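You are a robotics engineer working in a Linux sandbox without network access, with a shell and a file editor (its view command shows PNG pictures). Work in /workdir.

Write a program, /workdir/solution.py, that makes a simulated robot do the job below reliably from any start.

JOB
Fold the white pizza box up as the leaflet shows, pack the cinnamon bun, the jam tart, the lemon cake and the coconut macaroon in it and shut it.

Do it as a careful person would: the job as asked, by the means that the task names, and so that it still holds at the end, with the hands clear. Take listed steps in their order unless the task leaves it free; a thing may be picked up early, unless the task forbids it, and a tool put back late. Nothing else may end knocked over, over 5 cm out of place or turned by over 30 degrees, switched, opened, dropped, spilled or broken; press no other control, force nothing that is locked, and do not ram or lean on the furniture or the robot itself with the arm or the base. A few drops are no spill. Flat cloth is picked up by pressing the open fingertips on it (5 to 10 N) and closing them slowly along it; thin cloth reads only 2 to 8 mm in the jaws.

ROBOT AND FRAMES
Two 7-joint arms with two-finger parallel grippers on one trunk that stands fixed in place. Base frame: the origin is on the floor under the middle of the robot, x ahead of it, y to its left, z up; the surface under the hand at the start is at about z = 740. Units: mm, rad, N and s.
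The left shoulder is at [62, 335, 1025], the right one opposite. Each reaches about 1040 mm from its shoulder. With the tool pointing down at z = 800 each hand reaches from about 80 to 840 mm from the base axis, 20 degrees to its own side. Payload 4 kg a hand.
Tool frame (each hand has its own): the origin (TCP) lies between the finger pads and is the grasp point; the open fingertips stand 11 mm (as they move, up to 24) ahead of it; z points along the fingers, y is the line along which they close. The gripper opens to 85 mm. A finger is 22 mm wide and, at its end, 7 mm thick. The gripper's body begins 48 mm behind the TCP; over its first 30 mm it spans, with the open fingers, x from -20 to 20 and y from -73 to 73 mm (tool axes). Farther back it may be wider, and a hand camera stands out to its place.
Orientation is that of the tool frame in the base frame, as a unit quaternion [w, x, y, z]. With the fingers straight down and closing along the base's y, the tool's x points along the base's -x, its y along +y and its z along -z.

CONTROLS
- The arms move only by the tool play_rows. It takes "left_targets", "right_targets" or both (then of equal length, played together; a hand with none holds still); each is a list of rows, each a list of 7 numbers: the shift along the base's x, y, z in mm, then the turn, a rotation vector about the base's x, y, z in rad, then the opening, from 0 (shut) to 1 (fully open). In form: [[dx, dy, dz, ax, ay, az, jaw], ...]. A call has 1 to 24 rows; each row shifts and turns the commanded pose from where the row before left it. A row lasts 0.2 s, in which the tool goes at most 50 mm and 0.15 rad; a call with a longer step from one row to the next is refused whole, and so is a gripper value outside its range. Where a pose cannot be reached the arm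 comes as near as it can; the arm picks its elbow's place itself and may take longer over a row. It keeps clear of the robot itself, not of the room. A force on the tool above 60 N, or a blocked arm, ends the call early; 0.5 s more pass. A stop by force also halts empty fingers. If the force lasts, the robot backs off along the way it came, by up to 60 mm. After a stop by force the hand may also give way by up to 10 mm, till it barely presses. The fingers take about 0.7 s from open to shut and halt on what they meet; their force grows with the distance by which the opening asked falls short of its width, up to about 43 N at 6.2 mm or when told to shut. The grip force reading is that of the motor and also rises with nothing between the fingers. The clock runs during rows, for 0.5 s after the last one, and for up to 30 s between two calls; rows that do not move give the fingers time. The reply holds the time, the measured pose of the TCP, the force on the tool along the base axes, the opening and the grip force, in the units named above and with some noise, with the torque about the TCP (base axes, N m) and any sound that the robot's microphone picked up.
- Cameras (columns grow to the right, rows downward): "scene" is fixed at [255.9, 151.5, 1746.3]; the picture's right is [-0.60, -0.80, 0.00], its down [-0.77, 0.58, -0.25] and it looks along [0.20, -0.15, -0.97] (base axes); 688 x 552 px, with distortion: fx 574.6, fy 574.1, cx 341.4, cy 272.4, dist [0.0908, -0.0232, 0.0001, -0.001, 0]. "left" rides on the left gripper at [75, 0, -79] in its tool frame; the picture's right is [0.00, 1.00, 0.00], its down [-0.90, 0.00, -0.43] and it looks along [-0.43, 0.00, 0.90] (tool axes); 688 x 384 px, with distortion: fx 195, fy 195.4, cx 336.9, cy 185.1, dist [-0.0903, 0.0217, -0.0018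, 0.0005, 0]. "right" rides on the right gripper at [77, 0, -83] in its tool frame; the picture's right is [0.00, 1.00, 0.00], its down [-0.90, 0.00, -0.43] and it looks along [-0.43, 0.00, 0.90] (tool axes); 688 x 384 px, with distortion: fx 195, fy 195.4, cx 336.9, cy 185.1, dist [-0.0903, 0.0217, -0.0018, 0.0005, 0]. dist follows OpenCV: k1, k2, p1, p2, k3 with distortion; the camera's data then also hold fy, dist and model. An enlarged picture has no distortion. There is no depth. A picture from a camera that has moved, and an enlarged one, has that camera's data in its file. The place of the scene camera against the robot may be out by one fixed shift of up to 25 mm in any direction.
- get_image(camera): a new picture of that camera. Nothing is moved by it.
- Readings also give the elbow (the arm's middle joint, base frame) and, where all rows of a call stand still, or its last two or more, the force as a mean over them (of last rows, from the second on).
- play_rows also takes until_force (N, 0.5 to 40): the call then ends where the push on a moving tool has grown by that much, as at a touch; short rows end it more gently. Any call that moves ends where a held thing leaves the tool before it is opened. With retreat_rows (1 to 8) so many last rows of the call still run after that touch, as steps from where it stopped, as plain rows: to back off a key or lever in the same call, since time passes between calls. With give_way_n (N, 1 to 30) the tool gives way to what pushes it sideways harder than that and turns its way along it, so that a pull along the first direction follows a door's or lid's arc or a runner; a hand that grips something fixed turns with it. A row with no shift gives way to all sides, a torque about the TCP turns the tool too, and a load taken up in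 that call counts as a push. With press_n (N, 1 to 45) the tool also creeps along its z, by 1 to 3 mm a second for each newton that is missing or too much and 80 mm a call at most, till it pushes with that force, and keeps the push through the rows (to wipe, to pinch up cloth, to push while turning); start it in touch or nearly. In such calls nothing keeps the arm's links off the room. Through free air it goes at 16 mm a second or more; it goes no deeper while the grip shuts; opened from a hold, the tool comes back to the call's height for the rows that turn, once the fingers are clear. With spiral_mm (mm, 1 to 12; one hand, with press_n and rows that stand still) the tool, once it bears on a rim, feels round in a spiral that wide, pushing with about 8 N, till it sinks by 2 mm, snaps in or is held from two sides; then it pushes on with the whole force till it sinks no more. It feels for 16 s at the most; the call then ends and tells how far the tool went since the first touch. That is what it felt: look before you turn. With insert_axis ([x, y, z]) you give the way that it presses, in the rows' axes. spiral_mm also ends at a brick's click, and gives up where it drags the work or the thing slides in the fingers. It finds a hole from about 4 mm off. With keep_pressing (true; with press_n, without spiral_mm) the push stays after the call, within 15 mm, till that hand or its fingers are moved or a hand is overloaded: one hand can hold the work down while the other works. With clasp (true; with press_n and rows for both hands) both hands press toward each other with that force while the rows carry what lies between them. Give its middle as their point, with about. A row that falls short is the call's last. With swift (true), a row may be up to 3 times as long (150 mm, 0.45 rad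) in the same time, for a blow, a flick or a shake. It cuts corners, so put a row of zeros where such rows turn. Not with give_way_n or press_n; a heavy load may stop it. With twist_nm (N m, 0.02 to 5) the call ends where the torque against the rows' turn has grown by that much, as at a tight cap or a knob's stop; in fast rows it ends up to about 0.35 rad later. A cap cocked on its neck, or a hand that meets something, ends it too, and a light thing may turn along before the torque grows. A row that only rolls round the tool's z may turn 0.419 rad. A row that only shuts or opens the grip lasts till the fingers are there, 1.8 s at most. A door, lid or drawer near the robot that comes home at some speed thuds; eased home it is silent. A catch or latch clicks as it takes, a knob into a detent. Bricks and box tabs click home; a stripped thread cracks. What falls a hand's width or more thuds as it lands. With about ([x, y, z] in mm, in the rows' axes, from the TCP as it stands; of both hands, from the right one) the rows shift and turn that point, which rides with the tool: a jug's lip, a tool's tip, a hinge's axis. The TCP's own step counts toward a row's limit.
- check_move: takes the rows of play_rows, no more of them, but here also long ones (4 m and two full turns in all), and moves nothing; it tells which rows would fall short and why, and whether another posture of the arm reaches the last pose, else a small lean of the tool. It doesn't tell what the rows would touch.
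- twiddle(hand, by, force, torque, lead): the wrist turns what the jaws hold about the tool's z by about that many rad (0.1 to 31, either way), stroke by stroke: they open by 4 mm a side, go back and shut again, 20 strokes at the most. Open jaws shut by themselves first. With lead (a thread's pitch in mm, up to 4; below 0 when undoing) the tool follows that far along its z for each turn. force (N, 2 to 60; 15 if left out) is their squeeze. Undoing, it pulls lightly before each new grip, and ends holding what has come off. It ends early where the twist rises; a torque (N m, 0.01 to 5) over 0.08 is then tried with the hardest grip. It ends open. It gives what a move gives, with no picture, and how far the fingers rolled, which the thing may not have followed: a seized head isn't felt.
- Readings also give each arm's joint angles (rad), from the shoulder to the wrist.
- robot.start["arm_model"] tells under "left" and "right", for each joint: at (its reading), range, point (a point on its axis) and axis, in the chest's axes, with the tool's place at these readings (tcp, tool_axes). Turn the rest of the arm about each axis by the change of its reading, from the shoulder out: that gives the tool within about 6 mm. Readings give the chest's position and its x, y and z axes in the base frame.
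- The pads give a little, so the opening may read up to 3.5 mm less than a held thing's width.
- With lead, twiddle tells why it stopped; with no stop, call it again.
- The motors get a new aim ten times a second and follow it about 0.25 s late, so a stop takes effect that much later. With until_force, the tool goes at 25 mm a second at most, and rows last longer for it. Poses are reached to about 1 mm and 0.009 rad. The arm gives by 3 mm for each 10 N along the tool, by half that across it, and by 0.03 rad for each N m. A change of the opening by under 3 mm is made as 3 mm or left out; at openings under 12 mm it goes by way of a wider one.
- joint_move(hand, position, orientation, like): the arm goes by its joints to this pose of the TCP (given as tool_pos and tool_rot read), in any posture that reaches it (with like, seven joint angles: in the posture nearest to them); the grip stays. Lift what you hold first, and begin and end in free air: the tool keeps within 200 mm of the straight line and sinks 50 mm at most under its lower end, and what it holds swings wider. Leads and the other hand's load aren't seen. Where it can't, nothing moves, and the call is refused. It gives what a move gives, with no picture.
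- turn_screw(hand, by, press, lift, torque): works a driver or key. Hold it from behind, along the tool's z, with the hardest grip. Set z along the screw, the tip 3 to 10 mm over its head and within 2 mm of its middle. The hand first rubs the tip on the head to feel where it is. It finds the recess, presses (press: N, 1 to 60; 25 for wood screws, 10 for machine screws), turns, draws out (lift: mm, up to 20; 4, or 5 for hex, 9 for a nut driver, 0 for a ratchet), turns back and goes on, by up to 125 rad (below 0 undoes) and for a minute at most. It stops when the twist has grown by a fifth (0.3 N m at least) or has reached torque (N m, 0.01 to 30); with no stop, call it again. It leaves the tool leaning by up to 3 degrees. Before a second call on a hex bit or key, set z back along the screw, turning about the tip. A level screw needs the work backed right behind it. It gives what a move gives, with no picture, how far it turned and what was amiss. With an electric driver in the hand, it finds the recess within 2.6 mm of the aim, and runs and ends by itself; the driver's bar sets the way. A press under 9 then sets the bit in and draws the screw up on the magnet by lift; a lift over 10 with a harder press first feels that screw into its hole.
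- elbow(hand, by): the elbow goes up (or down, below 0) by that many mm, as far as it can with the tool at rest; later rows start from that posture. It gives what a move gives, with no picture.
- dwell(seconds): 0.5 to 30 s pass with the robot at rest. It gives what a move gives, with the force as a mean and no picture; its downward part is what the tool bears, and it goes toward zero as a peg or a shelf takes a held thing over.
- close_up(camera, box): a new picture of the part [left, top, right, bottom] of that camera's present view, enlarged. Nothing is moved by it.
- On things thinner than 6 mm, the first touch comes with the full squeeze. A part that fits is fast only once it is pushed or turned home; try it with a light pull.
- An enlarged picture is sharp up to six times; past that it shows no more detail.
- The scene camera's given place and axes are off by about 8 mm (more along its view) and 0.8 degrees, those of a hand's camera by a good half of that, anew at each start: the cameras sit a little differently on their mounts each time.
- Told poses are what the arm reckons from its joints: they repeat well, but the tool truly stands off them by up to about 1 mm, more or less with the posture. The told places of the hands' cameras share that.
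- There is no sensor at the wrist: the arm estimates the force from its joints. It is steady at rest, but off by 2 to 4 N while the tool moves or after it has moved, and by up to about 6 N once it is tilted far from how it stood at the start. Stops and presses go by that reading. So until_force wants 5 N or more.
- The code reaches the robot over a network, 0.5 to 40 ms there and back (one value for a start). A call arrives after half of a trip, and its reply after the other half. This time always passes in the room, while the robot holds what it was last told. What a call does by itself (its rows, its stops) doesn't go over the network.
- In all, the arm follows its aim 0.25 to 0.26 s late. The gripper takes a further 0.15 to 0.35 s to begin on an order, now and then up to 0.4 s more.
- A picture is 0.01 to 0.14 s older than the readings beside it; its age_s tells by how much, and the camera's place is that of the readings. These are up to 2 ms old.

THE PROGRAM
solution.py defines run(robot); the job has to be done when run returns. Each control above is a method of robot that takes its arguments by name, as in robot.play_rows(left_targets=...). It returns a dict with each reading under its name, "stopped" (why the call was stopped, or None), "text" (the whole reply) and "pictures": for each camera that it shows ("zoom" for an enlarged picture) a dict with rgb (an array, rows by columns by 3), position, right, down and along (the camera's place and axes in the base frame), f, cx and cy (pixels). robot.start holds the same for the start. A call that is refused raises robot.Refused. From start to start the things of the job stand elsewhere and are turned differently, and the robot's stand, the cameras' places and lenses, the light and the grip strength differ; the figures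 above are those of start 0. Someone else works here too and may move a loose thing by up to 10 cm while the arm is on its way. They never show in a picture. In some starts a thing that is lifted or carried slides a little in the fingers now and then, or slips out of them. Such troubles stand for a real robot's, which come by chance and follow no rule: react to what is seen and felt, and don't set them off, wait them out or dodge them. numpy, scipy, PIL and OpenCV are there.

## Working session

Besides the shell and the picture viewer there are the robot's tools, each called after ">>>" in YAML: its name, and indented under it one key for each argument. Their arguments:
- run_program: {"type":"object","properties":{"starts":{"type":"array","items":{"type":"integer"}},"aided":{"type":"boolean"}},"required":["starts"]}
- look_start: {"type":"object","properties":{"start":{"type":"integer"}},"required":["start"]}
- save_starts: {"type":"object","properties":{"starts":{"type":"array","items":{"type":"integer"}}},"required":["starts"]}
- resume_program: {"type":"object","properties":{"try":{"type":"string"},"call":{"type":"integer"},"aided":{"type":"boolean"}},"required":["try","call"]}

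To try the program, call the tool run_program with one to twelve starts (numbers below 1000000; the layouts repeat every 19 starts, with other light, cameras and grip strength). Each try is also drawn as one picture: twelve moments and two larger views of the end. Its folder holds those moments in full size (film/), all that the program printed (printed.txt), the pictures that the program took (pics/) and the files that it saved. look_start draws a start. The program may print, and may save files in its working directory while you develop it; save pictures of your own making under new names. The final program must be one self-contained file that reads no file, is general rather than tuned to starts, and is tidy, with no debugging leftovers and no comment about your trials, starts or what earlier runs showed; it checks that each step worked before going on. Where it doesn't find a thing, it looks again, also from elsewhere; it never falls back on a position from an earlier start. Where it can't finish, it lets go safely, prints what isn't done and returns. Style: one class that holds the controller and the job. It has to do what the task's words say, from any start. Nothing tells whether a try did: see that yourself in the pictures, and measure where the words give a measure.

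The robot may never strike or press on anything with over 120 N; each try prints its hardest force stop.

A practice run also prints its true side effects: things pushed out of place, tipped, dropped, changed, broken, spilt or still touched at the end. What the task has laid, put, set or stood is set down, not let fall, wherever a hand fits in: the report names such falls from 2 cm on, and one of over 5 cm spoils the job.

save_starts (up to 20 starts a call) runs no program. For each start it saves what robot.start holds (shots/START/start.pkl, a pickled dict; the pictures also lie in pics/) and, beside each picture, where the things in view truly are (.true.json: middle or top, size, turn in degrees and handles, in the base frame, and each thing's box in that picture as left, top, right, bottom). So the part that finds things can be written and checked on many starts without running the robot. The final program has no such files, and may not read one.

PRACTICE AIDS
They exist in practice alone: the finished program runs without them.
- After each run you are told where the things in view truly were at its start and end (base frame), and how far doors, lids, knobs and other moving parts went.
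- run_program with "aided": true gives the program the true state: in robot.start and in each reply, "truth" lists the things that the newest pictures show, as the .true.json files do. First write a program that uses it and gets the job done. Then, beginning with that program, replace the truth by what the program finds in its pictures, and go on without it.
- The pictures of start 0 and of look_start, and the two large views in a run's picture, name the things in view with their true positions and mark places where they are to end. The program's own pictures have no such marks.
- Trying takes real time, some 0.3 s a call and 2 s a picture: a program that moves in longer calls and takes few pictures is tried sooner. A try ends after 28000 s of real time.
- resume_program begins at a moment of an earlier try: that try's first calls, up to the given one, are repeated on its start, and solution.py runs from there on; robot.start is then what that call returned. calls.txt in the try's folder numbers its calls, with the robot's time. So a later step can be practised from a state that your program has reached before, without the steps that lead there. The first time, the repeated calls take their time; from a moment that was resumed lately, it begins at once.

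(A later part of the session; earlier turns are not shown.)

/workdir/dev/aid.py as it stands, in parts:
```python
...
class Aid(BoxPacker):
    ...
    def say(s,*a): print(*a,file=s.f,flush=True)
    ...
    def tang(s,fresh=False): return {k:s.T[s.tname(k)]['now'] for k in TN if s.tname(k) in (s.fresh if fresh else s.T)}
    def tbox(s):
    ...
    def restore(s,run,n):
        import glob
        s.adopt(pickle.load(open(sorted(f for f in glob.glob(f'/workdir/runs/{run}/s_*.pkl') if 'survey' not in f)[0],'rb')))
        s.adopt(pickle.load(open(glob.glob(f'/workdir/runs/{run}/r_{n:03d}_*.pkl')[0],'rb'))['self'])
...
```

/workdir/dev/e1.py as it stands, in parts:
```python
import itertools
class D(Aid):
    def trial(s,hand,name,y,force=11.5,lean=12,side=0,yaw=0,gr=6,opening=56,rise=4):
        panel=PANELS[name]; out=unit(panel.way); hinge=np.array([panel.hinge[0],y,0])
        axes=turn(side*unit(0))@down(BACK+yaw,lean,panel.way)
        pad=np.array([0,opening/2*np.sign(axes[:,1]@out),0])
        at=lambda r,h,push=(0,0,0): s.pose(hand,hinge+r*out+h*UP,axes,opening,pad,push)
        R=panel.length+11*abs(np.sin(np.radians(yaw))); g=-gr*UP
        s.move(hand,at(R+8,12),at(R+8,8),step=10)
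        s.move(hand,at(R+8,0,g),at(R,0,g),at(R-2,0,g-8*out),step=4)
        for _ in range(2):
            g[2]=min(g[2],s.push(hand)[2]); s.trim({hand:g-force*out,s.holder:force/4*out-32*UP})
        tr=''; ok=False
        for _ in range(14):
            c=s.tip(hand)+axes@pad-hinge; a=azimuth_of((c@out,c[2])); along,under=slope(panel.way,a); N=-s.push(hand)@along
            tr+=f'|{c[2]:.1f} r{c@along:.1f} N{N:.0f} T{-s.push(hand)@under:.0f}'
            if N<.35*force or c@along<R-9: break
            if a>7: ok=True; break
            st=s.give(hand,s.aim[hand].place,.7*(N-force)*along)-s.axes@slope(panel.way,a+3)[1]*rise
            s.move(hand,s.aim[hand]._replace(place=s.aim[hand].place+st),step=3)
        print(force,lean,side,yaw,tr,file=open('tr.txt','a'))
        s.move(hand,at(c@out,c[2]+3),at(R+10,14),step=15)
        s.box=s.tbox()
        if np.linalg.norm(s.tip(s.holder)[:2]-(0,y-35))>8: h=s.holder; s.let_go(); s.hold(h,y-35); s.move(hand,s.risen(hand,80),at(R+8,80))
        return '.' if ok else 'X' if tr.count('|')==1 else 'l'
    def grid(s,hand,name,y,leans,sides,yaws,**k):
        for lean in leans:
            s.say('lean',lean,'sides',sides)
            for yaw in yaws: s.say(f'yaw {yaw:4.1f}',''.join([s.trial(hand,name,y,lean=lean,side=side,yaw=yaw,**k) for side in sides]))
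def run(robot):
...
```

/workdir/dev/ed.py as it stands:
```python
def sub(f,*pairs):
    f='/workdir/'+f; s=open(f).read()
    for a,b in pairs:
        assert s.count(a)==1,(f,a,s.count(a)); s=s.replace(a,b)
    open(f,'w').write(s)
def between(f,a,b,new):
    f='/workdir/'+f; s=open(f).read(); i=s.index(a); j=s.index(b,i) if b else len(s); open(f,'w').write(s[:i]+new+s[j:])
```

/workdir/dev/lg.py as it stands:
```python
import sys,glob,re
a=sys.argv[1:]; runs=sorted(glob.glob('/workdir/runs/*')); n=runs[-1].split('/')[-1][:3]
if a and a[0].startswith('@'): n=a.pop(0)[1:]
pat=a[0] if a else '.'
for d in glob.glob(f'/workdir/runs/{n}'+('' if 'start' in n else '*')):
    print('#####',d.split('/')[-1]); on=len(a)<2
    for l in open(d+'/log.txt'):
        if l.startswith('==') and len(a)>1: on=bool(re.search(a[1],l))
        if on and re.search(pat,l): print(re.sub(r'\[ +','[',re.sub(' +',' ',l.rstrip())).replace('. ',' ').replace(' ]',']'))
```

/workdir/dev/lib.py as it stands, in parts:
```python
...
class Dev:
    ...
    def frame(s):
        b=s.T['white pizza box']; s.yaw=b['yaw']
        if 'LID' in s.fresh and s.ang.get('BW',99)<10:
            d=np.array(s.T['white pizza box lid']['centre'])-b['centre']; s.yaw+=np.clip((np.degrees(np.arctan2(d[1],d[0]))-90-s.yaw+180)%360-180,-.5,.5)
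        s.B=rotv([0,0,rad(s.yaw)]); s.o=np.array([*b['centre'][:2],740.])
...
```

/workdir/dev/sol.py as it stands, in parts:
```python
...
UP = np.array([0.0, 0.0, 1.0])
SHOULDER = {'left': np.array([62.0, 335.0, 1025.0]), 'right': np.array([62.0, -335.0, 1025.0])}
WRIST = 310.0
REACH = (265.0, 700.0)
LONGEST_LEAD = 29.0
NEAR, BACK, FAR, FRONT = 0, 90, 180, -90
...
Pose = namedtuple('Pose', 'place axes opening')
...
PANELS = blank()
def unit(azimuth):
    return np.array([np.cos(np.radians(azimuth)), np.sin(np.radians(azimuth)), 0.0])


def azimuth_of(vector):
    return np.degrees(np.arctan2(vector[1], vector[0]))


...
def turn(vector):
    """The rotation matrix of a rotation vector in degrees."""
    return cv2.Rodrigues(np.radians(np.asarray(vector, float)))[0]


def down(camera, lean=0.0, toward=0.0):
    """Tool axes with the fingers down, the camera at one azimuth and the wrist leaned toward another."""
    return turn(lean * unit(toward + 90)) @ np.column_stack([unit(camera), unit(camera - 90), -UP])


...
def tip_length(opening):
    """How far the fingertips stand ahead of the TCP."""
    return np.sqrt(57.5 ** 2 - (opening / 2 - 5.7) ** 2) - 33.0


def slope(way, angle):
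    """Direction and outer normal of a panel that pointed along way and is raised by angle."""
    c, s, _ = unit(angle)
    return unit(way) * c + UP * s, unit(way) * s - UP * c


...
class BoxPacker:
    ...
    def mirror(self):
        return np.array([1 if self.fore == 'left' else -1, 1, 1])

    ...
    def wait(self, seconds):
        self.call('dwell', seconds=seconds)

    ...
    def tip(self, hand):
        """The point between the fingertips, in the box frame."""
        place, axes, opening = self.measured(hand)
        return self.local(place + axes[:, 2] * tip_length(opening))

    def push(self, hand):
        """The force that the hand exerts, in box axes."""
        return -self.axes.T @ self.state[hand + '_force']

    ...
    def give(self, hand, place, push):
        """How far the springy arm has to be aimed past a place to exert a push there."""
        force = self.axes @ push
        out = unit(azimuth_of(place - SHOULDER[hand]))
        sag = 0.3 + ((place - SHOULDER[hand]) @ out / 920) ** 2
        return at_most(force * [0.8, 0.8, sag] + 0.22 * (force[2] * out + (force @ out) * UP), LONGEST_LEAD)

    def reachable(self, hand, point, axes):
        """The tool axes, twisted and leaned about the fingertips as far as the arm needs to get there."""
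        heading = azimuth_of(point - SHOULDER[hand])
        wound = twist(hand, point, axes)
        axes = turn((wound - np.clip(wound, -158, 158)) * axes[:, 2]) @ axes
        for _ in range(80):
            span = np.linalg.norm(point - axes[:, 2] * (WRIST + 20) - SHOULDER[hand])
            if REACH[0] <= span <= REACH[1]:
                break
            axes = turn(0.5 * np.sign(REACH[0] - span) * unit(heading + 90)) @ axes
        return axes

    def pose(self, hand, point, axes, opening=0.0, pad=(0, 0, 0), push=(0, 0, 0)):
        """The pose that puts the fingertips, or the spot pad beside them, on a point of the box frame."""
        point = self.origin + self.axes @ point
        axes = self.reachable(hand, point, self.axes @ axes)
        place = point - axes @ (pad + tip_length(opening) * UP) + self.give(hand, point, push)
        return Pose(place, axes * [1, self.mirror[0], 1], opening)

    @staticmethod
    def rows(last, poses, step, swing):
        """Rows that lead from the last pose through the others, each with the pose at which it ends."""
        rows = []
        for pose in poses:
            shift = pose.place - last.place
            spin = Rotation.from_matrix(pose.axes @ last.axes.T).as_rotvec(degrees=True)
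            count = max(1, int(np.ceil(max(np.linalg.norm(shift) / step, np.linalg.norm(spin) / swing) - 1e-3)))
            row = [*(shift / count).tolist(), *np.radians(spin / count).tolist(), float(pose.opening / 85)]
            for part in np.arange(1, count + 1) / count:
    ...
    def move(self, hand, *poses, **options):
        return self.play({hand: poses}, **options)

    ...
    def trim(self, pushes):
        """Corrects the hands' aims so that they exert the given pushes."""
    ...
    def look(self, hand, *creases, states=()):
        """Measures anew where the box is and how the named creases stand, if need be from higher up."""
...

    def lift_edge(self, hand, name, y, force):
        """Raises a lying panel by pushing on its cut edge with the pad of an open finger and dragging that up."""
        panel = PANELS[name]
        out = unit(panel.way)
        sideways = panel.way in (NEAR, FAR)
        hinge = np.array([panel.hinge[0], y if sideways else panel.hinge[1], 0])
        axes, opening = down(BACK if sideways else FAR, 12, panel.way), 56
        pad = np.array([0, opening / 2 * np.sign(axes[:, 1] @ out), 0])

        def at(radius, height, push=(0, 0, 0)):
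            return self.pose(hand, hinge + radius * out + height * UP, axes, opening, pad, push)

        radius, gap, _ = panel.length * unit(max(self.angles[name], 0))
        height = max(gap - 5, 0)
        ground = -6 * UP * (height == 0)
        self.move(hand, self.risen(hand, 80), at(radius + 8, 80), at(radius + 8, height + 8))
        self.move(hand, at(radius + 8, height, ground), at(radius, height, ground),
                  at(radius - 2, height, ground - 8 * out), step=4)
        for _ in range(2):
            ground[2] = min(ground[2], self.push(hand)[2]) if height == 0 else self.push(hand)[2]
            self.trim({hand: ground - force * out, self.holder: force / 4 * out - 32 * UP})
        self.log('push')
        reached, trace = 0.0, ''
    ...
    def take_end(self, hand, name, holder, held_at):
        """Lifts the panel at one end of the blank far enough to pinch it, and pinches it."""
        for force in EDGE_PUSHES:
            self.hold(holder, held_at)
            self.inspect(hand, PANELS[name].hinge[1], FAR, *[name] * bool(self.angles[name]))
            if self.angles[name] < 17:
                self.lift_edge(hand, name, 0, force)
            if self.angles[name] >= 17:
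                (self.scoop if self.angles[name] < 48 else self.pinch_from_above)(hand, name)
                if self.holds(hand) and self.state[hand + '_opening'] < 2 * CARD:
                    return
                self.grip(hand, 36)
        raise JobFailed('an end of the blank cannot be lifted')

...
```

>>> resume_program:
  try: "048_start18"
  call: 38
  aided: true

```text
start 18: the program ran to its end; ended at 1282 s after 963 calls; force stops 12, the hardest at 81 N; side effects: cake box is still touched; picture: runs/053_start18/film.png
truly, at the start (base frame, mm): white pizza box middle [382.0, -202.0, 741.0], turned 11.0 degrees; cinnamon bun middle [509.0, 250.0, 759.0], turned 133.0 degrees; white pizza box inside top [382.0, -201.0, 743.0], turned 11.0 degrees; jam tart middle [452.0, 312.0, 759.0], turned -147.0 degrees; lemon cake middle [448.0, 193.0, 760.0], turned -67.0 degrees; coconut macaroon middle [390.0, 254.0, 761.0], turned 13.0 degrees; small cake board middle [450.0, 252.0, 744.0], turned -47.0 degrees; white pizza box right back ear middle [461.0, -79.0, 741.0], turned to 0.0 degrees (shut 90.0, open 0.0); white pizza box back wall middle [362.0, -98.0, 741.0], turned to -0.0 degrees (shut 90.0, open 0.0); white pizza box right lid wing middle [431.0, 22.0, 741.0], turned to 0.0 degrees (shut 90.0, open 0.0); white pizza box right side middle [481.0, -183.0, 741.0], turned to -0.0 degrees (shut 90.0, open 0.0); white pizza box lid middle [342.0, 1.0, 741.0], turned to 0.0 degrees (shut 90.0, open 0.0); white pizza box left back ear middle [263.0, -118.0, 741.0], turned to 0.0 degrees (shut 90.0, open 0.0); white pizza box left lid wing middle [252.0, -13.0, 741.0], turned to 0.0 degrees (shut 90.0, open 0.0); white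 pizza box lid flap middle [323.0, 96.0, 741.0], turned to 0.0 degrees (shut 90.0, open 0.0); pizza box leaflet middle [757.0, -156.0, 873.0], turned -78.0 degrees
truly, at the end (base frame, mm): white pizza box middle [592.0, -264.0, 741.0], turned 38.0 degrees; cinnamon bun middle [509.0, 250.0, 759.0], turned 133.0 degrees; white pizza box inside top [591.0, -263.0, 743.0], turned 38.0 degrees; jam tart middle [452.0, 312.0, 759.0], turned -147.0 degrees; lemon cake middle [448.0, 193.0, 760.0], turned -67.0 degrees; coconut macaroon middle [390.0, 254.0, 761.0], turned 13.0 degrees; white pizza box left side middle [512.0, -326.0, 742.0], turned to 0.8 degrees (shut 90.0, open 0.0); white pizza box front wall middle [657.0, -348.0, 742.0], turned to 0.0 degrees (shut 90.0, open 0.0); white pizza box wall top middle [674.0, -370.0, 742.0], turned to -0.0 degrees (shut 90.0, open 0.0); white pizza box left back ear middle [447.0, -242.0, 742.0], turned to 0.1 degrees (shut 90.0, open 0.0); white pizza box left front ear middle [577.0, -411.0, 742.0], turned to 0.0 degrees (shut 90.0, open 0.0); white pizza box right side middle [672.0, -202.0, 742.0], turned to 0.0 degrees (shut 90.0, open 0.0); white pizza box inner wall middle [690.0, -392.0, 742.0], turned to -0.0 degrees (shut 90.0, open 0.0); white pizza box right front ear middle [737.0, -287.0, 742.0], turned to 0.4 degrees (shut 90.0, open 0.0); white pizza box back wall middle [527.0, -180.0, 741.0], turned to 0.0 degrees (shut 90.0, open 0.0); white pizza box right back ear middle [607.0, -118.0, 742.0], turned to 0.6 degrees (shut 90.0, open 0.0)
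truly, parts that move: white pizza box right back ear turns from 90 (shut) to 0 (open) degrees: 0 at the start, 0 to 1.3 on the way, 0.6 at the end; white pizza box back wall turns from 90 (shut) to 0 (open) degrees: -0 at the start, -0 to -0 on the way, 0 at the end; white pizza box right lid wing turns from 90 (shut) to 0 (open) degrees: 0 at the start, 0 to 0 on the way, 0 at the end; white pizza box right side turns from 90 (shut) to 0 (open) degrees: -0 at the start, -0.2 to 8.6 on the way, 0 at the end; white pizza box lid turns from 90 (shut) to 0 (open) degrees: 0 at the start, 0 to 0 on the way, -0 at the end; white pizza box left back ear turns from 90 (shut) to 0 (open) degrees: 0 at the start, 0 to 0.1 on the way, 0.1 at the end; white pizza box left lid wing turns from 90 (shut) to 0 (open) degrees: 0 at the start, 0 to 0 on the way, 0 at the end; white pizza box lid flap turns from 90 (shut) to 0 (open) degrees: 0 at the start, 0 to 0 on the way, 0 at the end
```

```bash
cd /workdir && grep -E '^(lean|yaw|FAIL)' $(ls -d runs/* | tail -1)/log.txt | sed 's/sides.*//' | paste - - -; grep -c 'out of reach' $(ls -d runs/* | tail -1)/log.txt
```

```text
lean ('side', -1)	lean 12 	yaw  0.0 ..ll.XXX.
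lean ('side', 1)	lean 12 	yaw -2.0 ...llllll
lean ('side', -1)	lean 12 	yaw  2.0 X.lll....
lean ('side', 1)	lean 12 	yaw  2.0 ...llllll
lean ('side', -1)	lean 12 	yaw  5.0 XXXXlllll
lean ('side', 1)	lean 12 	yaw  5.0 l..llllll
lean ('side', -1)	lean 6 	yaw  3.0 XXlllllll
lean ('side', 1)	lean 6 	yaw  3.0 .........
lean ('side', -1)	lean 6 	yaw -3.0 Xllllllll
lean ('side', 1)	lean 6 	yaw -3.0 .........
lean ('side', -1)	lean 16 	yaw  3.0 ..lllllll
lean ('side', 1)	lean 16 	yaw -3.0 .......l.
58
```

```bash
cd /workdir && sed -n '1,5p;10,23p' runs/053_start18/tr.txt | cut -c6-150; grep -n -m6 -E 'out of reach|stopped' runs/053_start18/log.txt | cut -c1-200;  grep -n yaw runs/053_start18/log.txt | head -5
```

```text
12 -8 0 |1.9 r47.3 N10 T-8|2.1 r46.6 N11 T-3|3.5 r45.7 N10 T0|6.3 r45.2 N11 T2
12 -5 0 |1.1 r47.1 N10 T-7|1.3 r46.6 N11 T-2|2.2 r45.1 N10 T1|6.5 r45.3 N9 T3
12 -3 0 |0.9 r47.1 N10 T-9|1.1 r46.1 N9 T-11|3.9 r36.8 N1 T-4
12 -1.5 0 |0.8 r47.1 N10 T-8|0.8 r46.8 N12 T-2|4.1 r36.7 N1 T-3
12 0 0 |0.4 r46.6 N9 T-6|0.6 r45.5 N11 T-1|2.9 r45.3 N10 T2|6.4 r44.8 N9 T4
12 -8 -2 |2.7 r51.9 N11 T-7|2.7 r52.0 N11 T-1|5.4 r52.1 N11 T2|9.5 r52.0 N11 T5
12 -5 -2 |1.6 r52.1 N10 T-5|1.7 r52.0 N11 T-1|5.1 r51.8 N10 T2|8.8 r51.8 N9 T3
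12 -3 -2 |0.9 r51.5 N11 T-6|0.9 r51.5 N11 T-1|4.0 r51.3 N11 T2|7.4 r50.9 N11 T4
12 -1.5 -2 |2.9 r46.3 N10 T-9|3.5 r41.6 N5 T-3|4.1 r34.8 N3 T0
12 0 -2 |3.2 r43.4 N9 T-9|3.6 r38.7 N4 T-4
12 1.5 -2 |2.4 r47.6 N10 T-8|3.2 r44.6 N7 T-4|4.0 r40.1 N5 T-1
12 3 -2 |1.1 r49.9 N10 T-6|2.4 r47.0 N8 T-3|4.1 r40.2 N4 T-0
12 5 -2 |0.7 r48.6 N11 T-7|2.2 r46.1 N8 T-2|4.0 r38.6 N3 T-1
12 8 -2 |0.7 r48.0 N10 T-7|0.9 r47.2 N9 T-3|3.5 r42.8 N7 T1|5.2 r37.0 N3 T3
12 -8 2 |24.8 r100.1 N0 T1
12 -5 2 |2.3 r46.9 N10 T-9|2.6 r46.7 N12 T-3|2.7 r45.2 N10 T-0|5.8 r45.1 N10 T3
12 -3 2 |3.7 r42.9 N7 T-12|4.2 r38.1 N5 T-9
12 -1.5 2 |2.1 r45.8 N8 T-11|4.0 r41.6 N7 T-7|4.4 r37.5 N5 T-5
12 0 2 |3.4 r44.7 N8 T-11|3.8 r40.3 N6 T-9
9:   ! 170 play_rows ['_run_code', '<module>', 'run'] ['left hand out of reach, approached as far as the arm can: row 1 (row 1: the arm would meet the other arm; short by 11.0 mm and 0.0 rad)']
11:   ! 171 play_rows ['run', 'grid', 'trial'] ['stopped in row 15 (left hand): the force on the tool passed its limit at 61 N (the readings are from after the stop) (hand on the other arm); the comma
12:   ! 173 play_rows ['run', 'grid', 'trial'] ['stopped in row 20 (left hand): the force on the tool passed its limit at 61 N (the readings are from after the stop) (hand on the other arm); the comma
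18:   ! 315 play_rows ['_run_code', '<module>', 'run'] ['left hand out of reach, approached as far as the arm can: row 1 (row 1: the arm would meet the other arm; short by 6.0 mm and 0.0 rad)']
20:   ! 316 play_rows ['run', 'grid', 'trial'] ['stopped in row 17 (left hand): the arm was blocked (hand on the other arm); the commanded pose is now the measured one']
21:   ! 318 play_rows ['run', 'grid', 'trial'] ['stopped in row 24 (left hand): the arm was blocked (hand on the other arm); the commanded pose is now the measured one']
4:yaw  0.0 ..ll.XXX.
7:yaw -2.0 ...llllll
13:yaw  2.0 X.lll....
16:yaw  2.0 ...llllll
39:yaw  5.0 XXXXlllll
```

```bash
cd /workdir && python3 - <<'EOF'
import sys; sys.path.insert(0,'dev')
from ed import *
sub('src/p0_head.py',("REACH = (265.0, 700.0)","REACH = (255.0, 700.0)"))
between('src/p2_arm.py','    def reachable(','    @staticmethod\n    def rows','''    def reachable(self, hand, point, axes, pad):
        """The tool axes in the base frame, twisted and leaned as far as the arm needs to get to a point."""
        arm, axes = self.origin + self.axes @ point - SHOULDER[hand], self.axes @ axes
        wound = azimuth_of(axes[:, 0]) - azimuth_of(arm)
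        axes = turn((wound - np.clip(wound, -158, 158)) * axes[:, 2]) @ axes
        for _ in range(80):
            span = np.linalg.norm(arm - axes @ (pad + (WRIST + 20) * UP))
            if REACH[0] <= span <= REACH[1]:
                break
            axes = turn(0.5 * np.sign(REACH[0] - span) * unit(azimuth_of(arm) + 90)) @ axes
        return axes

    def pose(self, hand, point, axes, opening=0.0, pad=(0, 0, 0), push=(0, 0, 0)):
        """The pose that puts the fingertips, or the spot pad beside them, on a point of the box frame."""
        point, axes = self.origin + self.axes @ point, self.reachable(hand, point, axes, pad)
        place = point - axes @ (pad + tip_length(opening) * UP) + self.give(hand, point, push)
        return Pose(place, axes * [1, self.mirror[0], 1], opening)

''')
sub('src/p5_fold.py',('''    def lift_edge(self, hand, name, y, force):''','''    def edge_grip(self, hand, edge, way, opening):
        """Tool axes with which the lower corner of a pad is the first to meet a cut edge, and that pad."""
        out, camera = unit(way), BACK if way in (NEAR, FAR) else FAR
        pad = np.array([0, opening / 2 * np.sign(unit(camera - 90) @ out), 0])

        def flaw(axes):
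            skew, dip, lean = -np.degrees([axes[:, 0] @ out, axes[2, 0], axes[:, 2] @ out])
            return abs(np.sign(skew) * dip - 4.5) + max(4 - abs(skew), 0) + 0.4 * abs(lean - 12)

        choices = [self.axes.T @ self.reachable(hand, edge, turn(roll * out) @ down(camera + skew, 12, way), pad)
                   for roll in range(-15, 16) for skew in (5, -5)]
        return min(choices, key=flaw), pad

    def lift_edge(self, hand, name, y, force):'''),
('''        out = unit(panel.way)
        sideways = panel.way in (NEAR, FAR)
        hinge = np.array([panel.hinge[0], y if sideways else panel.hinge[1], 0])
        axes, opening = down(BACK if sideways else FAR, 12, panel.way), 56
        pad = np.array([0, opening / 2 * np.sign(axes[:, 1] @ out), 0])
''','''        out, opening = unit(panel.way), 56
        hinge = np.array([panel.hinge[0], y, 0])
        axes, pad = self.edge_grip(hand, hinge + panel.length * out, panel.way, opening)
'''),("ground = -6 * UP * (height == 0)","ground = -5 * UP * (height == 0)"))
sub('src/p6_job.py',("self.lift_edge(hand, name, 0, force)","self.lift_edge(hand, name, PANELS[name].hinge[1], force)"))
sub('dev/sweep.py',('''        axes=turn(side*unit(0))@down(BACK+yaw,lean,panel.way)
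        pad=np.array([0,opening/2*np.sign(axes[:,1]@out),0])
''','''        axes,pad=s.edge_grip(hand,hinge+panel.length*out,panel.way,opening); s.ax=-np.degrees([axes[:,0]@out,axes[2,0],axes[:,2]@out])
        axes=turn(side*out+yaw*UP+(lean-12)*unit(panel.way+90))@axes
'''),("R=panel.length+11*abs(np.sin(np.radians(yaw)))","R=panel.length"),("gr=6","gr=5"),("for side in sides]))","for side in sides]),s.ax,s.box)"))
EOF
cat dev/sweep.py > dev/e1.py; cat >> dev/e1.py <<'EOF'
def run(robot):
    s=D(robot); t=s.state['time_s']
    run,n,name,y=('048_start18',38,('side',-1),5) if t<100 else ('048_start73',90,('side',1),5) if t<300 else ('048_start45',394,('wing',1),203)
    s.restore(run,n); s.look(s.aft)
    s.grid(s.aft,name,y,(12,7),(0,-1.5,1.5),(0,-2,2),force=10.5)
    s.lift_edge(s.aft,name,y,11)
EOF
cat dev/sol.py > /dev/null; cat src/p[0-6]*.py > dev/sol.py; cat dev/sol.py dev/aid.py dev/e1.py > solution.py
```

```text
(no output)
```

>>> resume_program:
  try: "048_start45"
  call: 394
  aided: true

```text
start 45: the program ran to its end; ended at 833 s after 159 calls; force stops 1, the hardest at 60 N; side effects: cake box lid is still touched; picture: runs/054_start45/film.png
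truly, at the start (base frame, mm): white pizza box middle [369.0, -206.0, 741.0], turned -146.0 degrees; cinnamon bun middle [333.0, 201.0, 759.0], turned -98.0 degrees; white pizza box inside top [370.0, -208.0, 743.0], turned -146.0 degrees; jam tart middle [321.0, 117.0, 759.0], turned -18.0 degrees; lemon cake middle [417.0, 189.0, 760.0], turned 62.0 degrees; coconut macaroon middle [404.0, 105.0, 761.0], turned 142.0 degrees; white pizza box left lid wing middle [561.0, -331.0, 741.0], turned to 0.0 degrees (shut 90.0, open 0.0); white pizza box left back ear middle [511.0, -238.0, 741.0], turned to 0.0 degrees (shut 90.0, open 0.0); white pizza box lid middle [483.0, -379.0, 741.0], turned to 0.0 degrees (shut 90.0, open 0.0); pizza box leaflet middle [729.0, -184.0, 873.0], turned -93.0 degrees; white pizza box back wall middle [427.0, -295.0, 741.0], turned to -0.0 degrees (shut 90.0, open 0.0); white pizza box lid flap middle [537.0, -459.0, 741.0], turned to 0.0 degrees (shut 90.0, open 0.0); white pizza box left side middle [453.0, -150.0, 741.0], turned to -0.0 degrees (shut 90.0, open 0.0); white pizza box right lid wing middle [410.0, -432.0, 741.0], turned to 0.0 degrees (shut 90.0, open 0.0); white pizza box right back ear middle [343.0, -350.0, 741.0], turned to 0.0 degrees (shut 90.0, open 0.0); small cake board middle [369.0, 153.0, 744.0], turned 82.0 degrees
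truly, at the end (base frame, mm): white pizza box middle [475.0, -66.0, 744.0], turned 175.0 degrees; jam tart middle [321.0, 117.0, 759.0], turned -18.0 degrees; coconut macaroon middle [404.0, 105.0, 761.0], turned 142.0 degrees; white pizza box lid middle [457.0, -273.0, 741.0], turned to 0.0 degrees (shut 90.0, open 0.0); white pizza box back wall middle [466.0, -172.0, 741.0], turned to 1.4 degrees (shut 90.0, open 0.0); white pizza box right lid wing middle [366.0, -268.0, 743.0], turned to 5.0 degrees (shut 90.0, open 0.0); white pizza box right back ear middle [419.0, -138.0, 766.0], turned to 94.7 degrees (shut 90.0, open 0.0); white pizza box left back ear middle [517.0, -147.0, 766.0], turned to 95.3 degrees (shut 90.0, open 0.0); white pizza box left lid wing middle [547.0, -284.0, 742.0], turned to 0.2 degrees (shut 90.0, open 0.0); white pizza box lid flap middle [449.0, -358.0, 759.0], turned to 62.0 degrees (shut 90.0, open 0.0); white pizza box right side middle [399.0, -60.0, 768.0], turned to 89.9 degrees (shut 90.0, open 0.0); white pizza box left side middle [551.0, -74.0, 768.0], turned to 89.9 degrees (shut 90.0, open 0.0); pizza box leaflet middle [754.0, -173.0, 873.0], turned -86.0 degrees; small cake board middle [369.0, 153.0, 744.0], turned 82.0 degrees; small red t-shirt middle [673.0, -550.0, 772.0], its own corners (two of the hem, then the upper outer ends) [[594.0, -555.0, 741.0], [666.0, -547.0, 741.0], [722.0, -649.0, 741.0], [622.0, -472.0, 742.0]], the middle of its top edge [757.0, -573.0, 745.0], 20% lying open
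truly, parts that move: white pizza box left lid wing turns from 90 (shut) to 0 (open) degrees: 0 at the start, 0 to 0.2 on the way, 0.2 at the end; white pizza box left back ear turns from 90 (shut) to 0 (open) degrees: 0 at the start, -74.7 to 163.1 on the way, 95.3 at the end; white pizza box lid turns from 90 (shut) to 0 (open) degrees: 0 at the start, -0.8 to 0.1 on the way, 0 at the end; white pizza box back wall turns from 90 (shut) to 0 (open) degrees: -0 at the start, -0.3 to 83.7 on the way, 1.4 at the end; white pizza box lid flap turns from 90 (shut) to 0 (open) degrees: 0 at the start, -1.3 to 109.7 on the way, 62 at the end; white pizza box left side turns from 90 (shut) to 0 (open) degrees: -0 at the start, -0 to 159.7 on the way, 89.9 at the end; white pizza box right lid wing turns from 90 (shut) to 0 (open) degrees: 0 at the start, 0 to 20.3 on the way, 5 at the end; white pizza box right back ear turns from 90 (shut) to 0 (open) degrees: 0 at the start, -72.3 to 162.4 on the way, 94.7 at the end
```

```bash
cd /workdir && python3 dev/lg.py | cut -c1-200;  cut -c6-130 $(ls -d runs/* | tail -1)/tr.txt | sed -n '1,3p;10,12p'
```

```text
##### 054_start45
396 see run 0.77 mv0 err(-0.6,0.0,-0.2) IW-9
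lean 12 sides (0, -1.5, 1.5)
yaw 0.0 .. [-4.9 -4.9 11.9] [477 -65.1 171.9]
yaw -2.0 .. [-4.9 -4.9 11.9] [476.8 -65.6 172.6]
yaw 2.0 .. [-4.9 -4.9 11.9] [477 -65.7 172.9]
lean 7 sides (0, -1.5, 1.5)
yaw 0.0 .. [-4.9 -4.9 11.9] [475.6 -66 174.1]
yaw -2.0 .. [-4.9 -4.9 11.9] [475 -66.3 174.5]
yaw 2.0 .. [-4.9 -4.9 11.9] [475.1 -66.4 174.7]
544 push l[2.2 167.9 6.4] P[4 0 -31] r[84.1 203.7 6.9] P[-11 0 -13] w59.5/7.7 box(0.0,0.0,0.0 tilt1) FL62
 |1 r39 N11 T-13 |2 r39 N11 T-2 |6 r39 N11 T2 |11 r39 N10 T3 |18 r38 N11 T6 |24 r39 N11 T6 |45 r33 N0 T-1
553 see lift_edge 0.77 mv1 err(-0.8,0.3,-0.2) IW-9
12 0 0 |1.2 r39.1 N11 T-15|1.4 r39.2 N10 T-4|3.7 r39.3 N10 T1|7.9 r39.1 N8 T4
12 -1.5 0 |0.7 r39.4 N10 T-15|1.0 r39.3 N12 T-4|3.3 r39.6 N8 T1|7.1 r39.2 N10 T5
12 1.5 0 |1.5 r39.1 N11 T-13|1.8 r38.9 N11 T-3|3.5 r38.9 N11 T1|8.0 r39.0 N11 T4
7 0 0 |0.8 r39.0 N11 T-12|0.9 r39.2 N11 T-5|4.2 r39.1 N10 T3|7.7 r39.0 N10 T3
7 -1.5 0 |0.4 r39.2 N11 T-8|0.5 r38.5 N10 T-1|4.1 r38.3 N9 T2|8.1 r38.2 N9 T3
7 1.5 0 |0.9 r39.1 N11 T-13|1.2 r38.8 N10 T-4|3.9 r38.8 N9 T1|7.3 r38.5 N9 T4
```

>>> resume_program:
  try: "048_start18"
  call: 38
  aided: true

```text
start 18: the program ran to its end; ended at 247 s after 158 calls; force stops 0; side effects: cake box is still touched; cake box left dust is still touched; picture: runs/055_start18/film.png
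truly, at the start (base frame, mm): white pizza box middle [382.0, -202.0, 741.0], turned 11.0 degrees; cinnamon bun middle [509.0, 250.0, 759.0], turned 133.0 degrees; white pizza box inside top [382.0, -201.0, 743.0], turned 11.0 degrees; jam tart middle [452.0, 312.0, 759.0], turned -147.0 degrees; lemon cake middle [448.0, 193.0, 760.0], turned -67.0 degrees; coconut macaroon middle [390.0, 254.0, 761.0], turned 13.0 degrees; small cake board middle [450.0, 252.0, 744.0], turned -47.0 degrees; white pizza box right back ear middle [461.0, -79.0, 741.0], turned to 0.0 degrees (shut 90.0, open 0.0); white pizza box back wall middle [362.0, -98.0, 741.0], turned to -0.0 degrees (shut 90.0, open 0.0); white pizza box right lid wing middle [431.0, 22.0, 741.0], turned to 0.0 degrees (shut 90.0, open 0.0); white pizza box right side middle [481.0, -183.0, 741.0], turned to -0.0 degrees (shut 90.0, open 0.0); white pizza box lid middle [342.0, 1.0, 741.0], turned to 0.0 degrees (shut 90.0, open 0.0); white pizza box left back ear middle [263.0, -118.0, 741.0], turned to 0.0 degrees (shut 90.0, open 0.0); white pizza box left lid wing middle [252.0, -13.0, 741.0], turned to 0.0 degrees (shut 90.0, open 0.0); white pizza box lid flap middle [323.0, 96.0, 741.0], turned to 0.0 degrees (shut 90.0, open 0.0); pizza box leaflet middle [757.0, -156.0, 873.0], turned -78.0 degrees
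truly, at the end (base frame, mm): white pizza box middle [358.0, -208.0, 741.0], turned 23.0 degrees; cinnamon bun middle [509.0, 250.0, 759.0], turned 133.0 degrees; white pizza box inside top [358.0, -206.0, 743.0], turned 23.0 degrees; jam tart middle [452.0, 312.0, 759.0], turned -147.0 degrees; lemon cake middle [448.0, 193.0, 760.0], turned -67.0 degrees; coconut macaroon middle [390.0, 254.0, 761.0], turned 13.0 degrees; white pizza box right side middle [451.0, -168.0, 742.0], turned to 0.1 degrees (shut 90.0, open 0.0); white pizza box front wall middle [400.0, -306.0, 742.0], turned to 0.1 degrees (shut 90.0, open 0.0); white pizza box wall top middle [410.0, -331.0, 742.0], turned to -0.0 degrees (shut 90.0, open 0.0); white pizza box right back ear middle [410.0, -71.0, 742.0], turned to 0.0 degrees (shut 90.0, open 0.0); white pizza box left side middle [265.0, -247.0, 742.0], turned to 0.0 degrees (shut 90.0, open 0.0); white pizza box right front ear middle [493.0, -267.0, 742.0], turned to 0.1 degrees (shut 90.0, open 0.0); white pizza box inner wall middle [421.0, -357.0, 742.0], turned to -0.0 degrees (shut 90.0, open 0.0); white pizza box left front ear middle [307.0, -346.0, 742.0], turned to 0.0 degrees (shut 90.0, open 0.0); white pizza box back wall middle [317.0, -110.0, 742.0], turned to 0.0 degrees (shut 90.0, open 0.0); white pizza box left back ear middle [224.0, -149.0, 742.0], turned to 0.0 degrees (shut 90.0, open 0.0)
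truly, parts that move: white pizza box right back ear turns from 90 (shut) to 0 (open) degrees: 0 at the start, 0 to 0 on the way, 0 at the end; white pizza box back wall turns from 90 (shut) to 0 (open) degrees: -0 at the start, -0 to -0 on the way, 0 at the end; white pizza box right lid wing turns from 90 (shut) to 0 (open) degrees: 0 at the start, 0 to 0 on the way, 0 at the end; white pizza box right side turns from 90 (shut) to 0 (open) degrees: -0 at the start, -0 to 12.3 on the way, 0.1 at the end; white pizza box lid turns from 90 (shut) to 0 (open) degrees: 0 at the start, 0 to 0 on the way, 0 at the end; white pizza box left back ear turns from 90 (shut) to 0 (open) degrees: 0 at the start, 0 to 0 on the way, 0 at the end; white pizza box left lid wing turns from 90 (shut) to 0 (open) degrees: 0 at the start, 0 to 0 on the way, 0 at the end; white pizza box lid flap turns from 90 (shut) to 0 (open) degrees: 0 at the start, 0 to 0 on the way, 0 at the end
```

```bash
cd /workdir && cat $(ls -d runs/* | tail -1)/log.txt | cut -c1-200;  cut -c6-130 $(ls -d runs/* | tail -1)/tr.txt | sed -n '1,3p;10,12p'
```

```text
40 see run 0.94 mv0  err(0.6,0.0,-0.0) 
lean 12 sides (0, -1.5, 1.5)
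yaw  0.0 ... [ 4.9  4.9 11.9] [ 376.6 -203.9   13.8]
yaw -2.0 ... [-4.8 -3.6 11.3] [ 369.7 -205.8   17. ]
yaw  2.0 ... [-4.9 -4.5 11.7] [ 367.8 -206.4   17.9]
lean 7 sides (0, -1.5, 1.5)
yaw  0.0 ... [-4.9 -4.9 11.9] [ 365.6 -206.4   18.9]
yaw -2.0 ... [-4.9 -4.9 11.9] [ 362.1 -207.7   20.7]
yaw  2.0 ... [-4.9 -4.9 11.9] [ 359.4 -207.8   22.2]
188 push l[-96.7   8.7   7. ] P[11  1 -6] w58.0/6.5 r[ -6.3 -31.8   6.3] P[ -5   1 -32] box(0.0,0.0,0.0) 
 |1 r48 N11 T-6 |2 r47 N12 T-1 |6 r47 N10 T2 |11 r47 N9 T3 |14 r47 N10 T4 |25 r35 N-2 T1
196 see lift_edge 0.92 mv2  err(0.3,0.7,0.1) 
12 0 0 |1.2 r48.2 N11 T-5|1.5 r45.3 N8 T-1|3.8 r44.9 N10 T1|7.8 r44.7 N10 T2
12 -1.5 0 |1.2 r48.2 N11 T-5|1.3 r48.0 N11 T-1|3.6 r46.9 N10 T3|6.7 r46.4 N10 T4
12 1.5 0 |1.5 r47.8 N10 T-9|1.7 r47.7 N11 T-4|3.1 r46.6 N10 T0|6.7 r46.5 N9 T2
7 0 0 |0.9 r47.7 N11 T-4|1.4 r47.0 N10 T1|4.4 r47.1 N11 T3|8.3 r46.9 N10 T4
7 -1.5 0 |1.0 r48.0 N10 T-5|1.1 r47.6 N12 T1|4.0 r47.4 N11 T3|7.7 r47.6 N11 T5
7 1.5 0 |0.7 r48.0 N10 T-5|1.3 r47.7 N12 T1|4.4 r47.6 N10 T3|8.3 r47.5 N9 T4
```

```bash
cd /workdir && python3 - <<'EOF'
import sys; sys.path.insert(0,'dev')
from ed import *
sub('dev/sweep.py',("            if a>7: ok=True; break\n","""            tr+=f" d{c[2]-R*np.sin(np.radians(s.tang()[name])):.1f}"
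            if a>9:
                ok=True
                for _ in range(s.dw): s.wait(4); tr+=f" ~{(s.tip(hand)+axes@pad)[2]-R*np.sin(np.radians(s.tang()[name])):.2f}"
                break
"""),("class D(Aid):\n","class D(Aid):\n    dw=0\n"),
("        axes=turn(side*out+","        if raw: axes=turn(raw[1]*out)@down(BACK+raw[0],lean,panel.way); lean=12; s.ax=-np.degrees([axes[:,0]@out,axes[2,0],axes[:,2]@out])\n        axes=turn(side*out+"),("rise=4)","rise=4,raw=None)"),("print(force,lean,side,yaw,tr,","print(force,s.ax,side,yaw,tr,"))
EOF
cat dev/sweep.py > dev/e1.py; cat >> dev/e1.py <<'EOF'
def run(robot):
    s=D(robot); s.restore('048_start73',90); s.look(s.aft); s.dw=4
    for lean in (12,5):
        for raw in ((0,0),(0,0),(2,2.5),(-2,-2.5),(2,-2.5),(-2,2.5),(5,6),(-5,-6),(5,-6),(-5,6)):
            s.trial(s.aft,('side',1),5,force=10.5,lean=lean,raw=raw)
EOF
cat dev/sol.py dev/aid.py dev/e1.py > solution.py
```

```text
(no output)
```

>>> resume_program:
  try: "048_start73"
  call: 90
  aided: true

```text
start 73: the program ran to its end; ended at 578 s after 202 calls; force stops 0; side effects: cake box is still touched; picture: runs/056_start73/film.png
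truly, at the start (base frame, mm): white pizza box middle [328.0, -187.0, 741.0], turned -154.0 degrees; cinnamon bun middle [423.0, 121.0, 759.0], turned 115.0 degrees; white pizza box inside top [328.0, -188.0, 743.0], turned -154.0 degrees; jam tart middle [387.0, 197.0, 759.0], turned -165.0 degrees; lemon cake middle [347.0, 85.0, 760.0], turned -85.0 degrees; coconut macaroon middle [311.0, 161.0, 761.0], turned -5.0 degrees; white pizza box left lid wing middle [501.0, -337.0, 741.0], turned to 0.0 degrees (shut 90.0, open 0.0); white pizza box lid middle [418.0, -373.0, 741.0], turned to 0.0 degrees (shut 90.0, open 0.0); white pizza box left back ear middle [465.0, -238.0, 741.0], turned to 0.0 degrees (shut 90.0, open 0.0); white pizza box lid flap middle [460.0, -460.0, 741.0], turned to 0.0 degrees (shut 90.0, open 0.0); white pizza box back wall middle [374.0, -282.0, 741.0], turned to -0.0 degrees (shut 90.0, open 0.0); white pizza box right lid wing middle [337.0, -416.0, 741.0], turned to 0.0 degrees (shut 90.0, open 0.0); white pizza box left side middle [419.0, -143.0, 741.0], turned to -0.0 degrees (shut 90.0, open 0.0); white pizza box right back ear middle [283.0, -326.0, 741.0], turned to 0.0 degrees (shut 90.0, open 0.0); small cake board middle [367.0, 141.0, 744.0], turned -65.0 degrees; small red t-shirt middle [673.0, -551.0, 772.0], its own corners (two of the hem, then the upper outer ends) [[594.0, -555.0, 741.0], [666.0, -547.0, 741.0], [722.0, -649.0, 741.0], [618.0, -474.0, 741.0]], the middle of its top edge [757.0, -573.0, 745.0], 20% lying open
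truly, at the end (base frame, mm): white pizza box middle [436.0, -154.0, 741.0], turned -171.0 degrees; white pizza box inside top [437.0, -155.0, 743.0], turned -171.0 degrees; lemon cake middle [347.0, 85.0, 760.0], turned -85.0 degrees; coconut macaroon middle [311.0, 161.0, 761.0], turned -5.0 degrees; white pizza box right side middle [336.0, -169.0, 741.0], turned to -0.0 degrees (shut 90.0, open 0.0); white pizza box front wall middle [420.0, -49.0, 742.0], turned to 0.1 degrees (shut 90.0, open 0.0); white pizza box left side middle [512.0, -142.0, 766.0], turned to 90.0 degrees (shut 90.0, open 0.0); white pizza box wall top middle [416.0, -21.0, 742.0], turned to -0.0 degrees (shut 90.0, open 0.0); white pizza box right back ear middle [353.0, -274.0, 742.0], turned to 0.2 degrees (shut 90.0, open 0.0); white pizza box left front ear middle [515.0, -39.0, 766.0], turned to -40.0 degrees (shut 90.0, open 0.0); white pizza box right front ear middle [320.0, -63.0, 742.0], turned to 0.0 degrees (shut 90.0, open 0.0); white pizza box inner wall middle [411.0, 6.0, 742.0], turned to -0.0 degrees (shut 90.0, open 0.0); white pizza box back wall middle [453.0, -259.0, 742.0], turned to 0.0 degrees (shut 90.0, open 0.0); white pizza box left back ear middle [545.0, -237.0, 766.0], turned to -40.0 degrees (shut 90.0, open 0.0); white pizza box right lid wing middle [379.0, -376.0, 742.0], turned to 0.0 degrees (shut 90.0, open 0.0); white pizza box lid middle [468.0, -358.0, 742.0], turned to -0.0 degrees (shut 90.0, open 0.0)
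truly, parts that move: white pizza box left lid wing turns from 90 (shut) to 0 (open) degrees: 0 at the start, 0 to 0 on the way, 0 at the end; white pizza box lid turns from 90 (shut) to 0 (open) degrees: 0 at the start, 0 to 0 on the way, -0 at the end; white pizza box left back ear turns from 90 (shut) to 0 (open) degrees: 0 at the start, -40.1 to 0 on the way, -40 at the end; white pizza box lid flap turns from 90 (shut) to 0 (open) degrees: 0 at the start, 0 to 0 on the way, 0 at the end; white pizza box back wall turns from 90 (shut) to 0 (open) degrees: -0 at the start, -0 to -0 on the way, 0 at the end; white pizza box right lid wing turns from 90 (shut) to 0 (open) degrees: 0 at the start, 0 to 0 on the way, 0 at the end; white pizza box left side turns from 90 (shut) to 0 (open) degrees: -0 at the start, -0 to 90 on the way, 90 at the end; white pizza box right back ear turns from 90 (shut) to 0 (open) degrees: 0 at the start, 0 to 0.3 on the way, 0.2 at the end
```

```bash
cd /workdir && cat $(ls -d runs/* | tail -1)/log.txt | cut -c1-160 | head -5;  cut -c6- $(ls -d runs/* | tail -1)/tr.txt | sed -E 's/ r[0-9.]+//g; s/ +/ /g'
```

```text
92 see run 0.84 mv2  err(0.2,0.1,0.1) 
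[-0. 0. 11.9] 0 0 |0.1 N9 T-6 d0.1|2.2 N11 T0 d0.1|5.8 N11 T2 d0.1|9.3 N10 T3 d-0.1 ~0.01 ~0.01 ~0.01 ~0.01
[-0. 0. 11.9] 0 0 |0.1 N10 T-7 d0.1|2.2 N9 T0 d0.0|6.5 N11 T2 d0.2|9.8 N9 T4 d0.1 ~0.25 ~0.25 ~0.25 ~0.35
[ 2. -2.9 11.9] 0 0 |3.2 N3 T-5
[-2. 2.9 11.9] 0 0 |2.3 N5 T-8
[ 2. 2.1 11.9] 0 0 |-0.0 N11 T-3 d-0.0|1.8 N10 T0 d-0.2|5.3 N9 T2 d-0.3|9.7 N10 T3 d-0.3 ~-0.21 ~-0.21 ~-0.31 ~-0.31
[-2. -2.1 11.9] 0 0 |0.3 N11 T-5 d0.3|2.3 N11 T0 d0.5|6.2 N10 T2 d0.3|9.5 N10 T3 d0.2 ~0.32 ~0.32 ~0.35 ~0.36
[ 4.9 -7. 11.9] 0 0 |1.3 N9 T-4 d1.3|3.6 N11 T-0 d1.1|7.4 N10 T0 d1.0 ~1.13 ~1.13 ~1.15 ~1.15
[-4.9 7. 11.9] 0 0 |2.5 N4 T-6
[ 4.9 4.9 11.9] 0 0 |-0.5 N11 T-7 d-0.5|1.3 N10 T0 d-0.6|4.9 N10 T3 d-0.4|10.4 N-0 T-0
[-4.9 -4.9 11.9] 0 0 |1.0 N10 T-7 d1.0|3.2 N10 T-1 d1.2|7.0 N11 T2 d1.1|10.1 N10 T2 d0.8 ~0.90 ~1.00 ~1.00 ~1.00
[-0. -0. 5.] 0 0 |-0.8 N10 T-5 d-0.8|0.9 N10 T1 d-0.7|5.5 N11 T3 d-0.7|8.1 N11 T3 d-0.9 ~-1.02 ~-0.92 ~-0.92 ~-0.87
[-0. -0. 5.] 0 0 |-0.7 N10 T-3 d-0.7|1.5 N10 T1 d-0.4|5.0 N7 T2 d-0.7|9.8 N10 T4 d-0.7 ~-0.77 ~-0.69 ~-0.69 ~-0.69
[ 2. -2.7 5. ] 0 0 |3.5 N0 T-1
[-2. 2.7 5. ] 0 0 |3.0 N1 T-1
[2. 2.3 5. ] 0 0 |-0.2 N11 T-6 d-0.2|1.4 N10 T1 d-0.1|4.9 N11 T2 d-0.2|9.1 N10 T4 d-0.1 ~-0.20 ~-0.20 ~-0.09 ~-0.09
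[-2. -2.3 5. ] 0 0 |-0.4 N11 T-5 d-0.4|1.4 N9 T0 d-0.3|6.2 N10 T2 d-0.2|9.1 N10 T3 d-0.3 ~-0.29 ~-0.19 ~-0.19 ~-0.29
[ 5. -6.4 5. ] 0 0 |0.6 N10 T-5 d0.6|2.3 N9 T0 d0.5|6.1 N10 T2 d0.4|10.4 N10 T3 d0.3 ~0.36 ~0.36 ~0.36 ~0.46
[-5. 6.4 5. ] 0 0 |0.2 N10 T-6 d0.2|1.6 N9 T1 d0.2|5.9 N10 T3 d0.2|9.4 N11 T4 d0.2 ~0.16 ~0.26 ~0.26 ~0.16
[5. 5.5 5. ] 0 0 |0.2 N11 T-4 d0.2|2.7 N9 T0 d0.3|5.7 N10 T1 d0.1|9.9 N9 T3 d0.7 ~0.68 ~0.68 ~0.69 ~0.69
[-5. -5.5 5. ] 0 0 |0.3 N11 T-6 d0.3|2.1 N11 T0 d0.4|6.0 N10 T1 d0.3|9.9 N10 T3 d0.2 ~0.19 ~0.19 ~0.29 ~0.49
```

```bash
cd /workdir && cat > dev/sweep2.py <<'EOF'
class D(Aid):
    def trial(s,hand,name,y,skew,dip,lean,force=10.5):
        panel=PANELS[name]; out=unit(panel.way); hinge=np.array([panel.hinge[0],y,0]); opening=56
        pad=s.edge_grip(hand,hinge+panel.length*out,panel.way,opening)[1]
        f=lambda a: -np.degrees([a[:,0]@out,a[2,0]])
        axes=min([turn(r*out)@down(BACK+k,lean,panel.way) for r in np.arange(-8,8,.25) for k in (skew,-skew)],key=lambda a:np.abs(f(a)-(skew,dip)).sum())
        at=lambda r,h,push=(0,0,0): s.pose(hand,hinge+r*out+h*UP,axes,opening,pad,push)
        R=panel.length; g=-5*UP
        s.move(hand,at(R+8,12),at(R+8,8),step=10)
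        s.move(hand,at(R+8,0,g),at(R,0,g),at(R-2,0,g-8*out),step=4)
        for _ in range(2):
            g[2]=min(g[2],s.push(hand)[2]); s.trim({hand:g-force*out,s.holder:force/4*out-32*UP})
        res='.'; way=1; turns=0
        for k in range(30):
            c=s.tip(hand)+axes@pad-hinge; a=azimuth_of((c@out,c[2])); along,under=slope(panel.way,a); N=-s.push(hand)@along
            if N<.35*force or c@along<R-9 or a-s.tang()[name]>4: res=f'X{k}@{a:.0f}'; break
            if a>12 and way>0 or a<8 and way<0: way=-way; turns+=1
            if turns>2: break
            st=s.give(hand,s.aim[hand].place,.7*(N-force)*along)-s.axes@slope(panel.way,a+3*way)[1]*4*way
            s.move(hand,s.aim[hand]._replace(place=s.aim[hand].place+st),step=3)
        s.move(hand,at(c@out,c[2]+1),at(R+10,14),step=15)
        s.box=s.tbox()
        return res
def run(robot):
    s=D(robot); t=s.state['time_s']
    run,n,name,y=('048_start18',38,('side',-1),5) if t<100 else ('048_start73',90,('side',1),5) if t<300 else ('048_start45',394,('wing',1),203)
    s.restore(run,n); s.look(s.aft)
    for lean in (12,7):
        for sk,dp in ((0,0),(1.5,1),(2.5,2),(4,1),(4,3),(1,2.5)):
            s.say('R',lean,sk,dp,[s.trial(s.aft,name,y,sk*g,dp*g,lean) for g in (1,-1,1,-1)],s.box,s.tang()[name])
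EOF
cat dev/sol.py dev/aid.py dev/sweep2.py > solution.py
```

```text
(no output)
```

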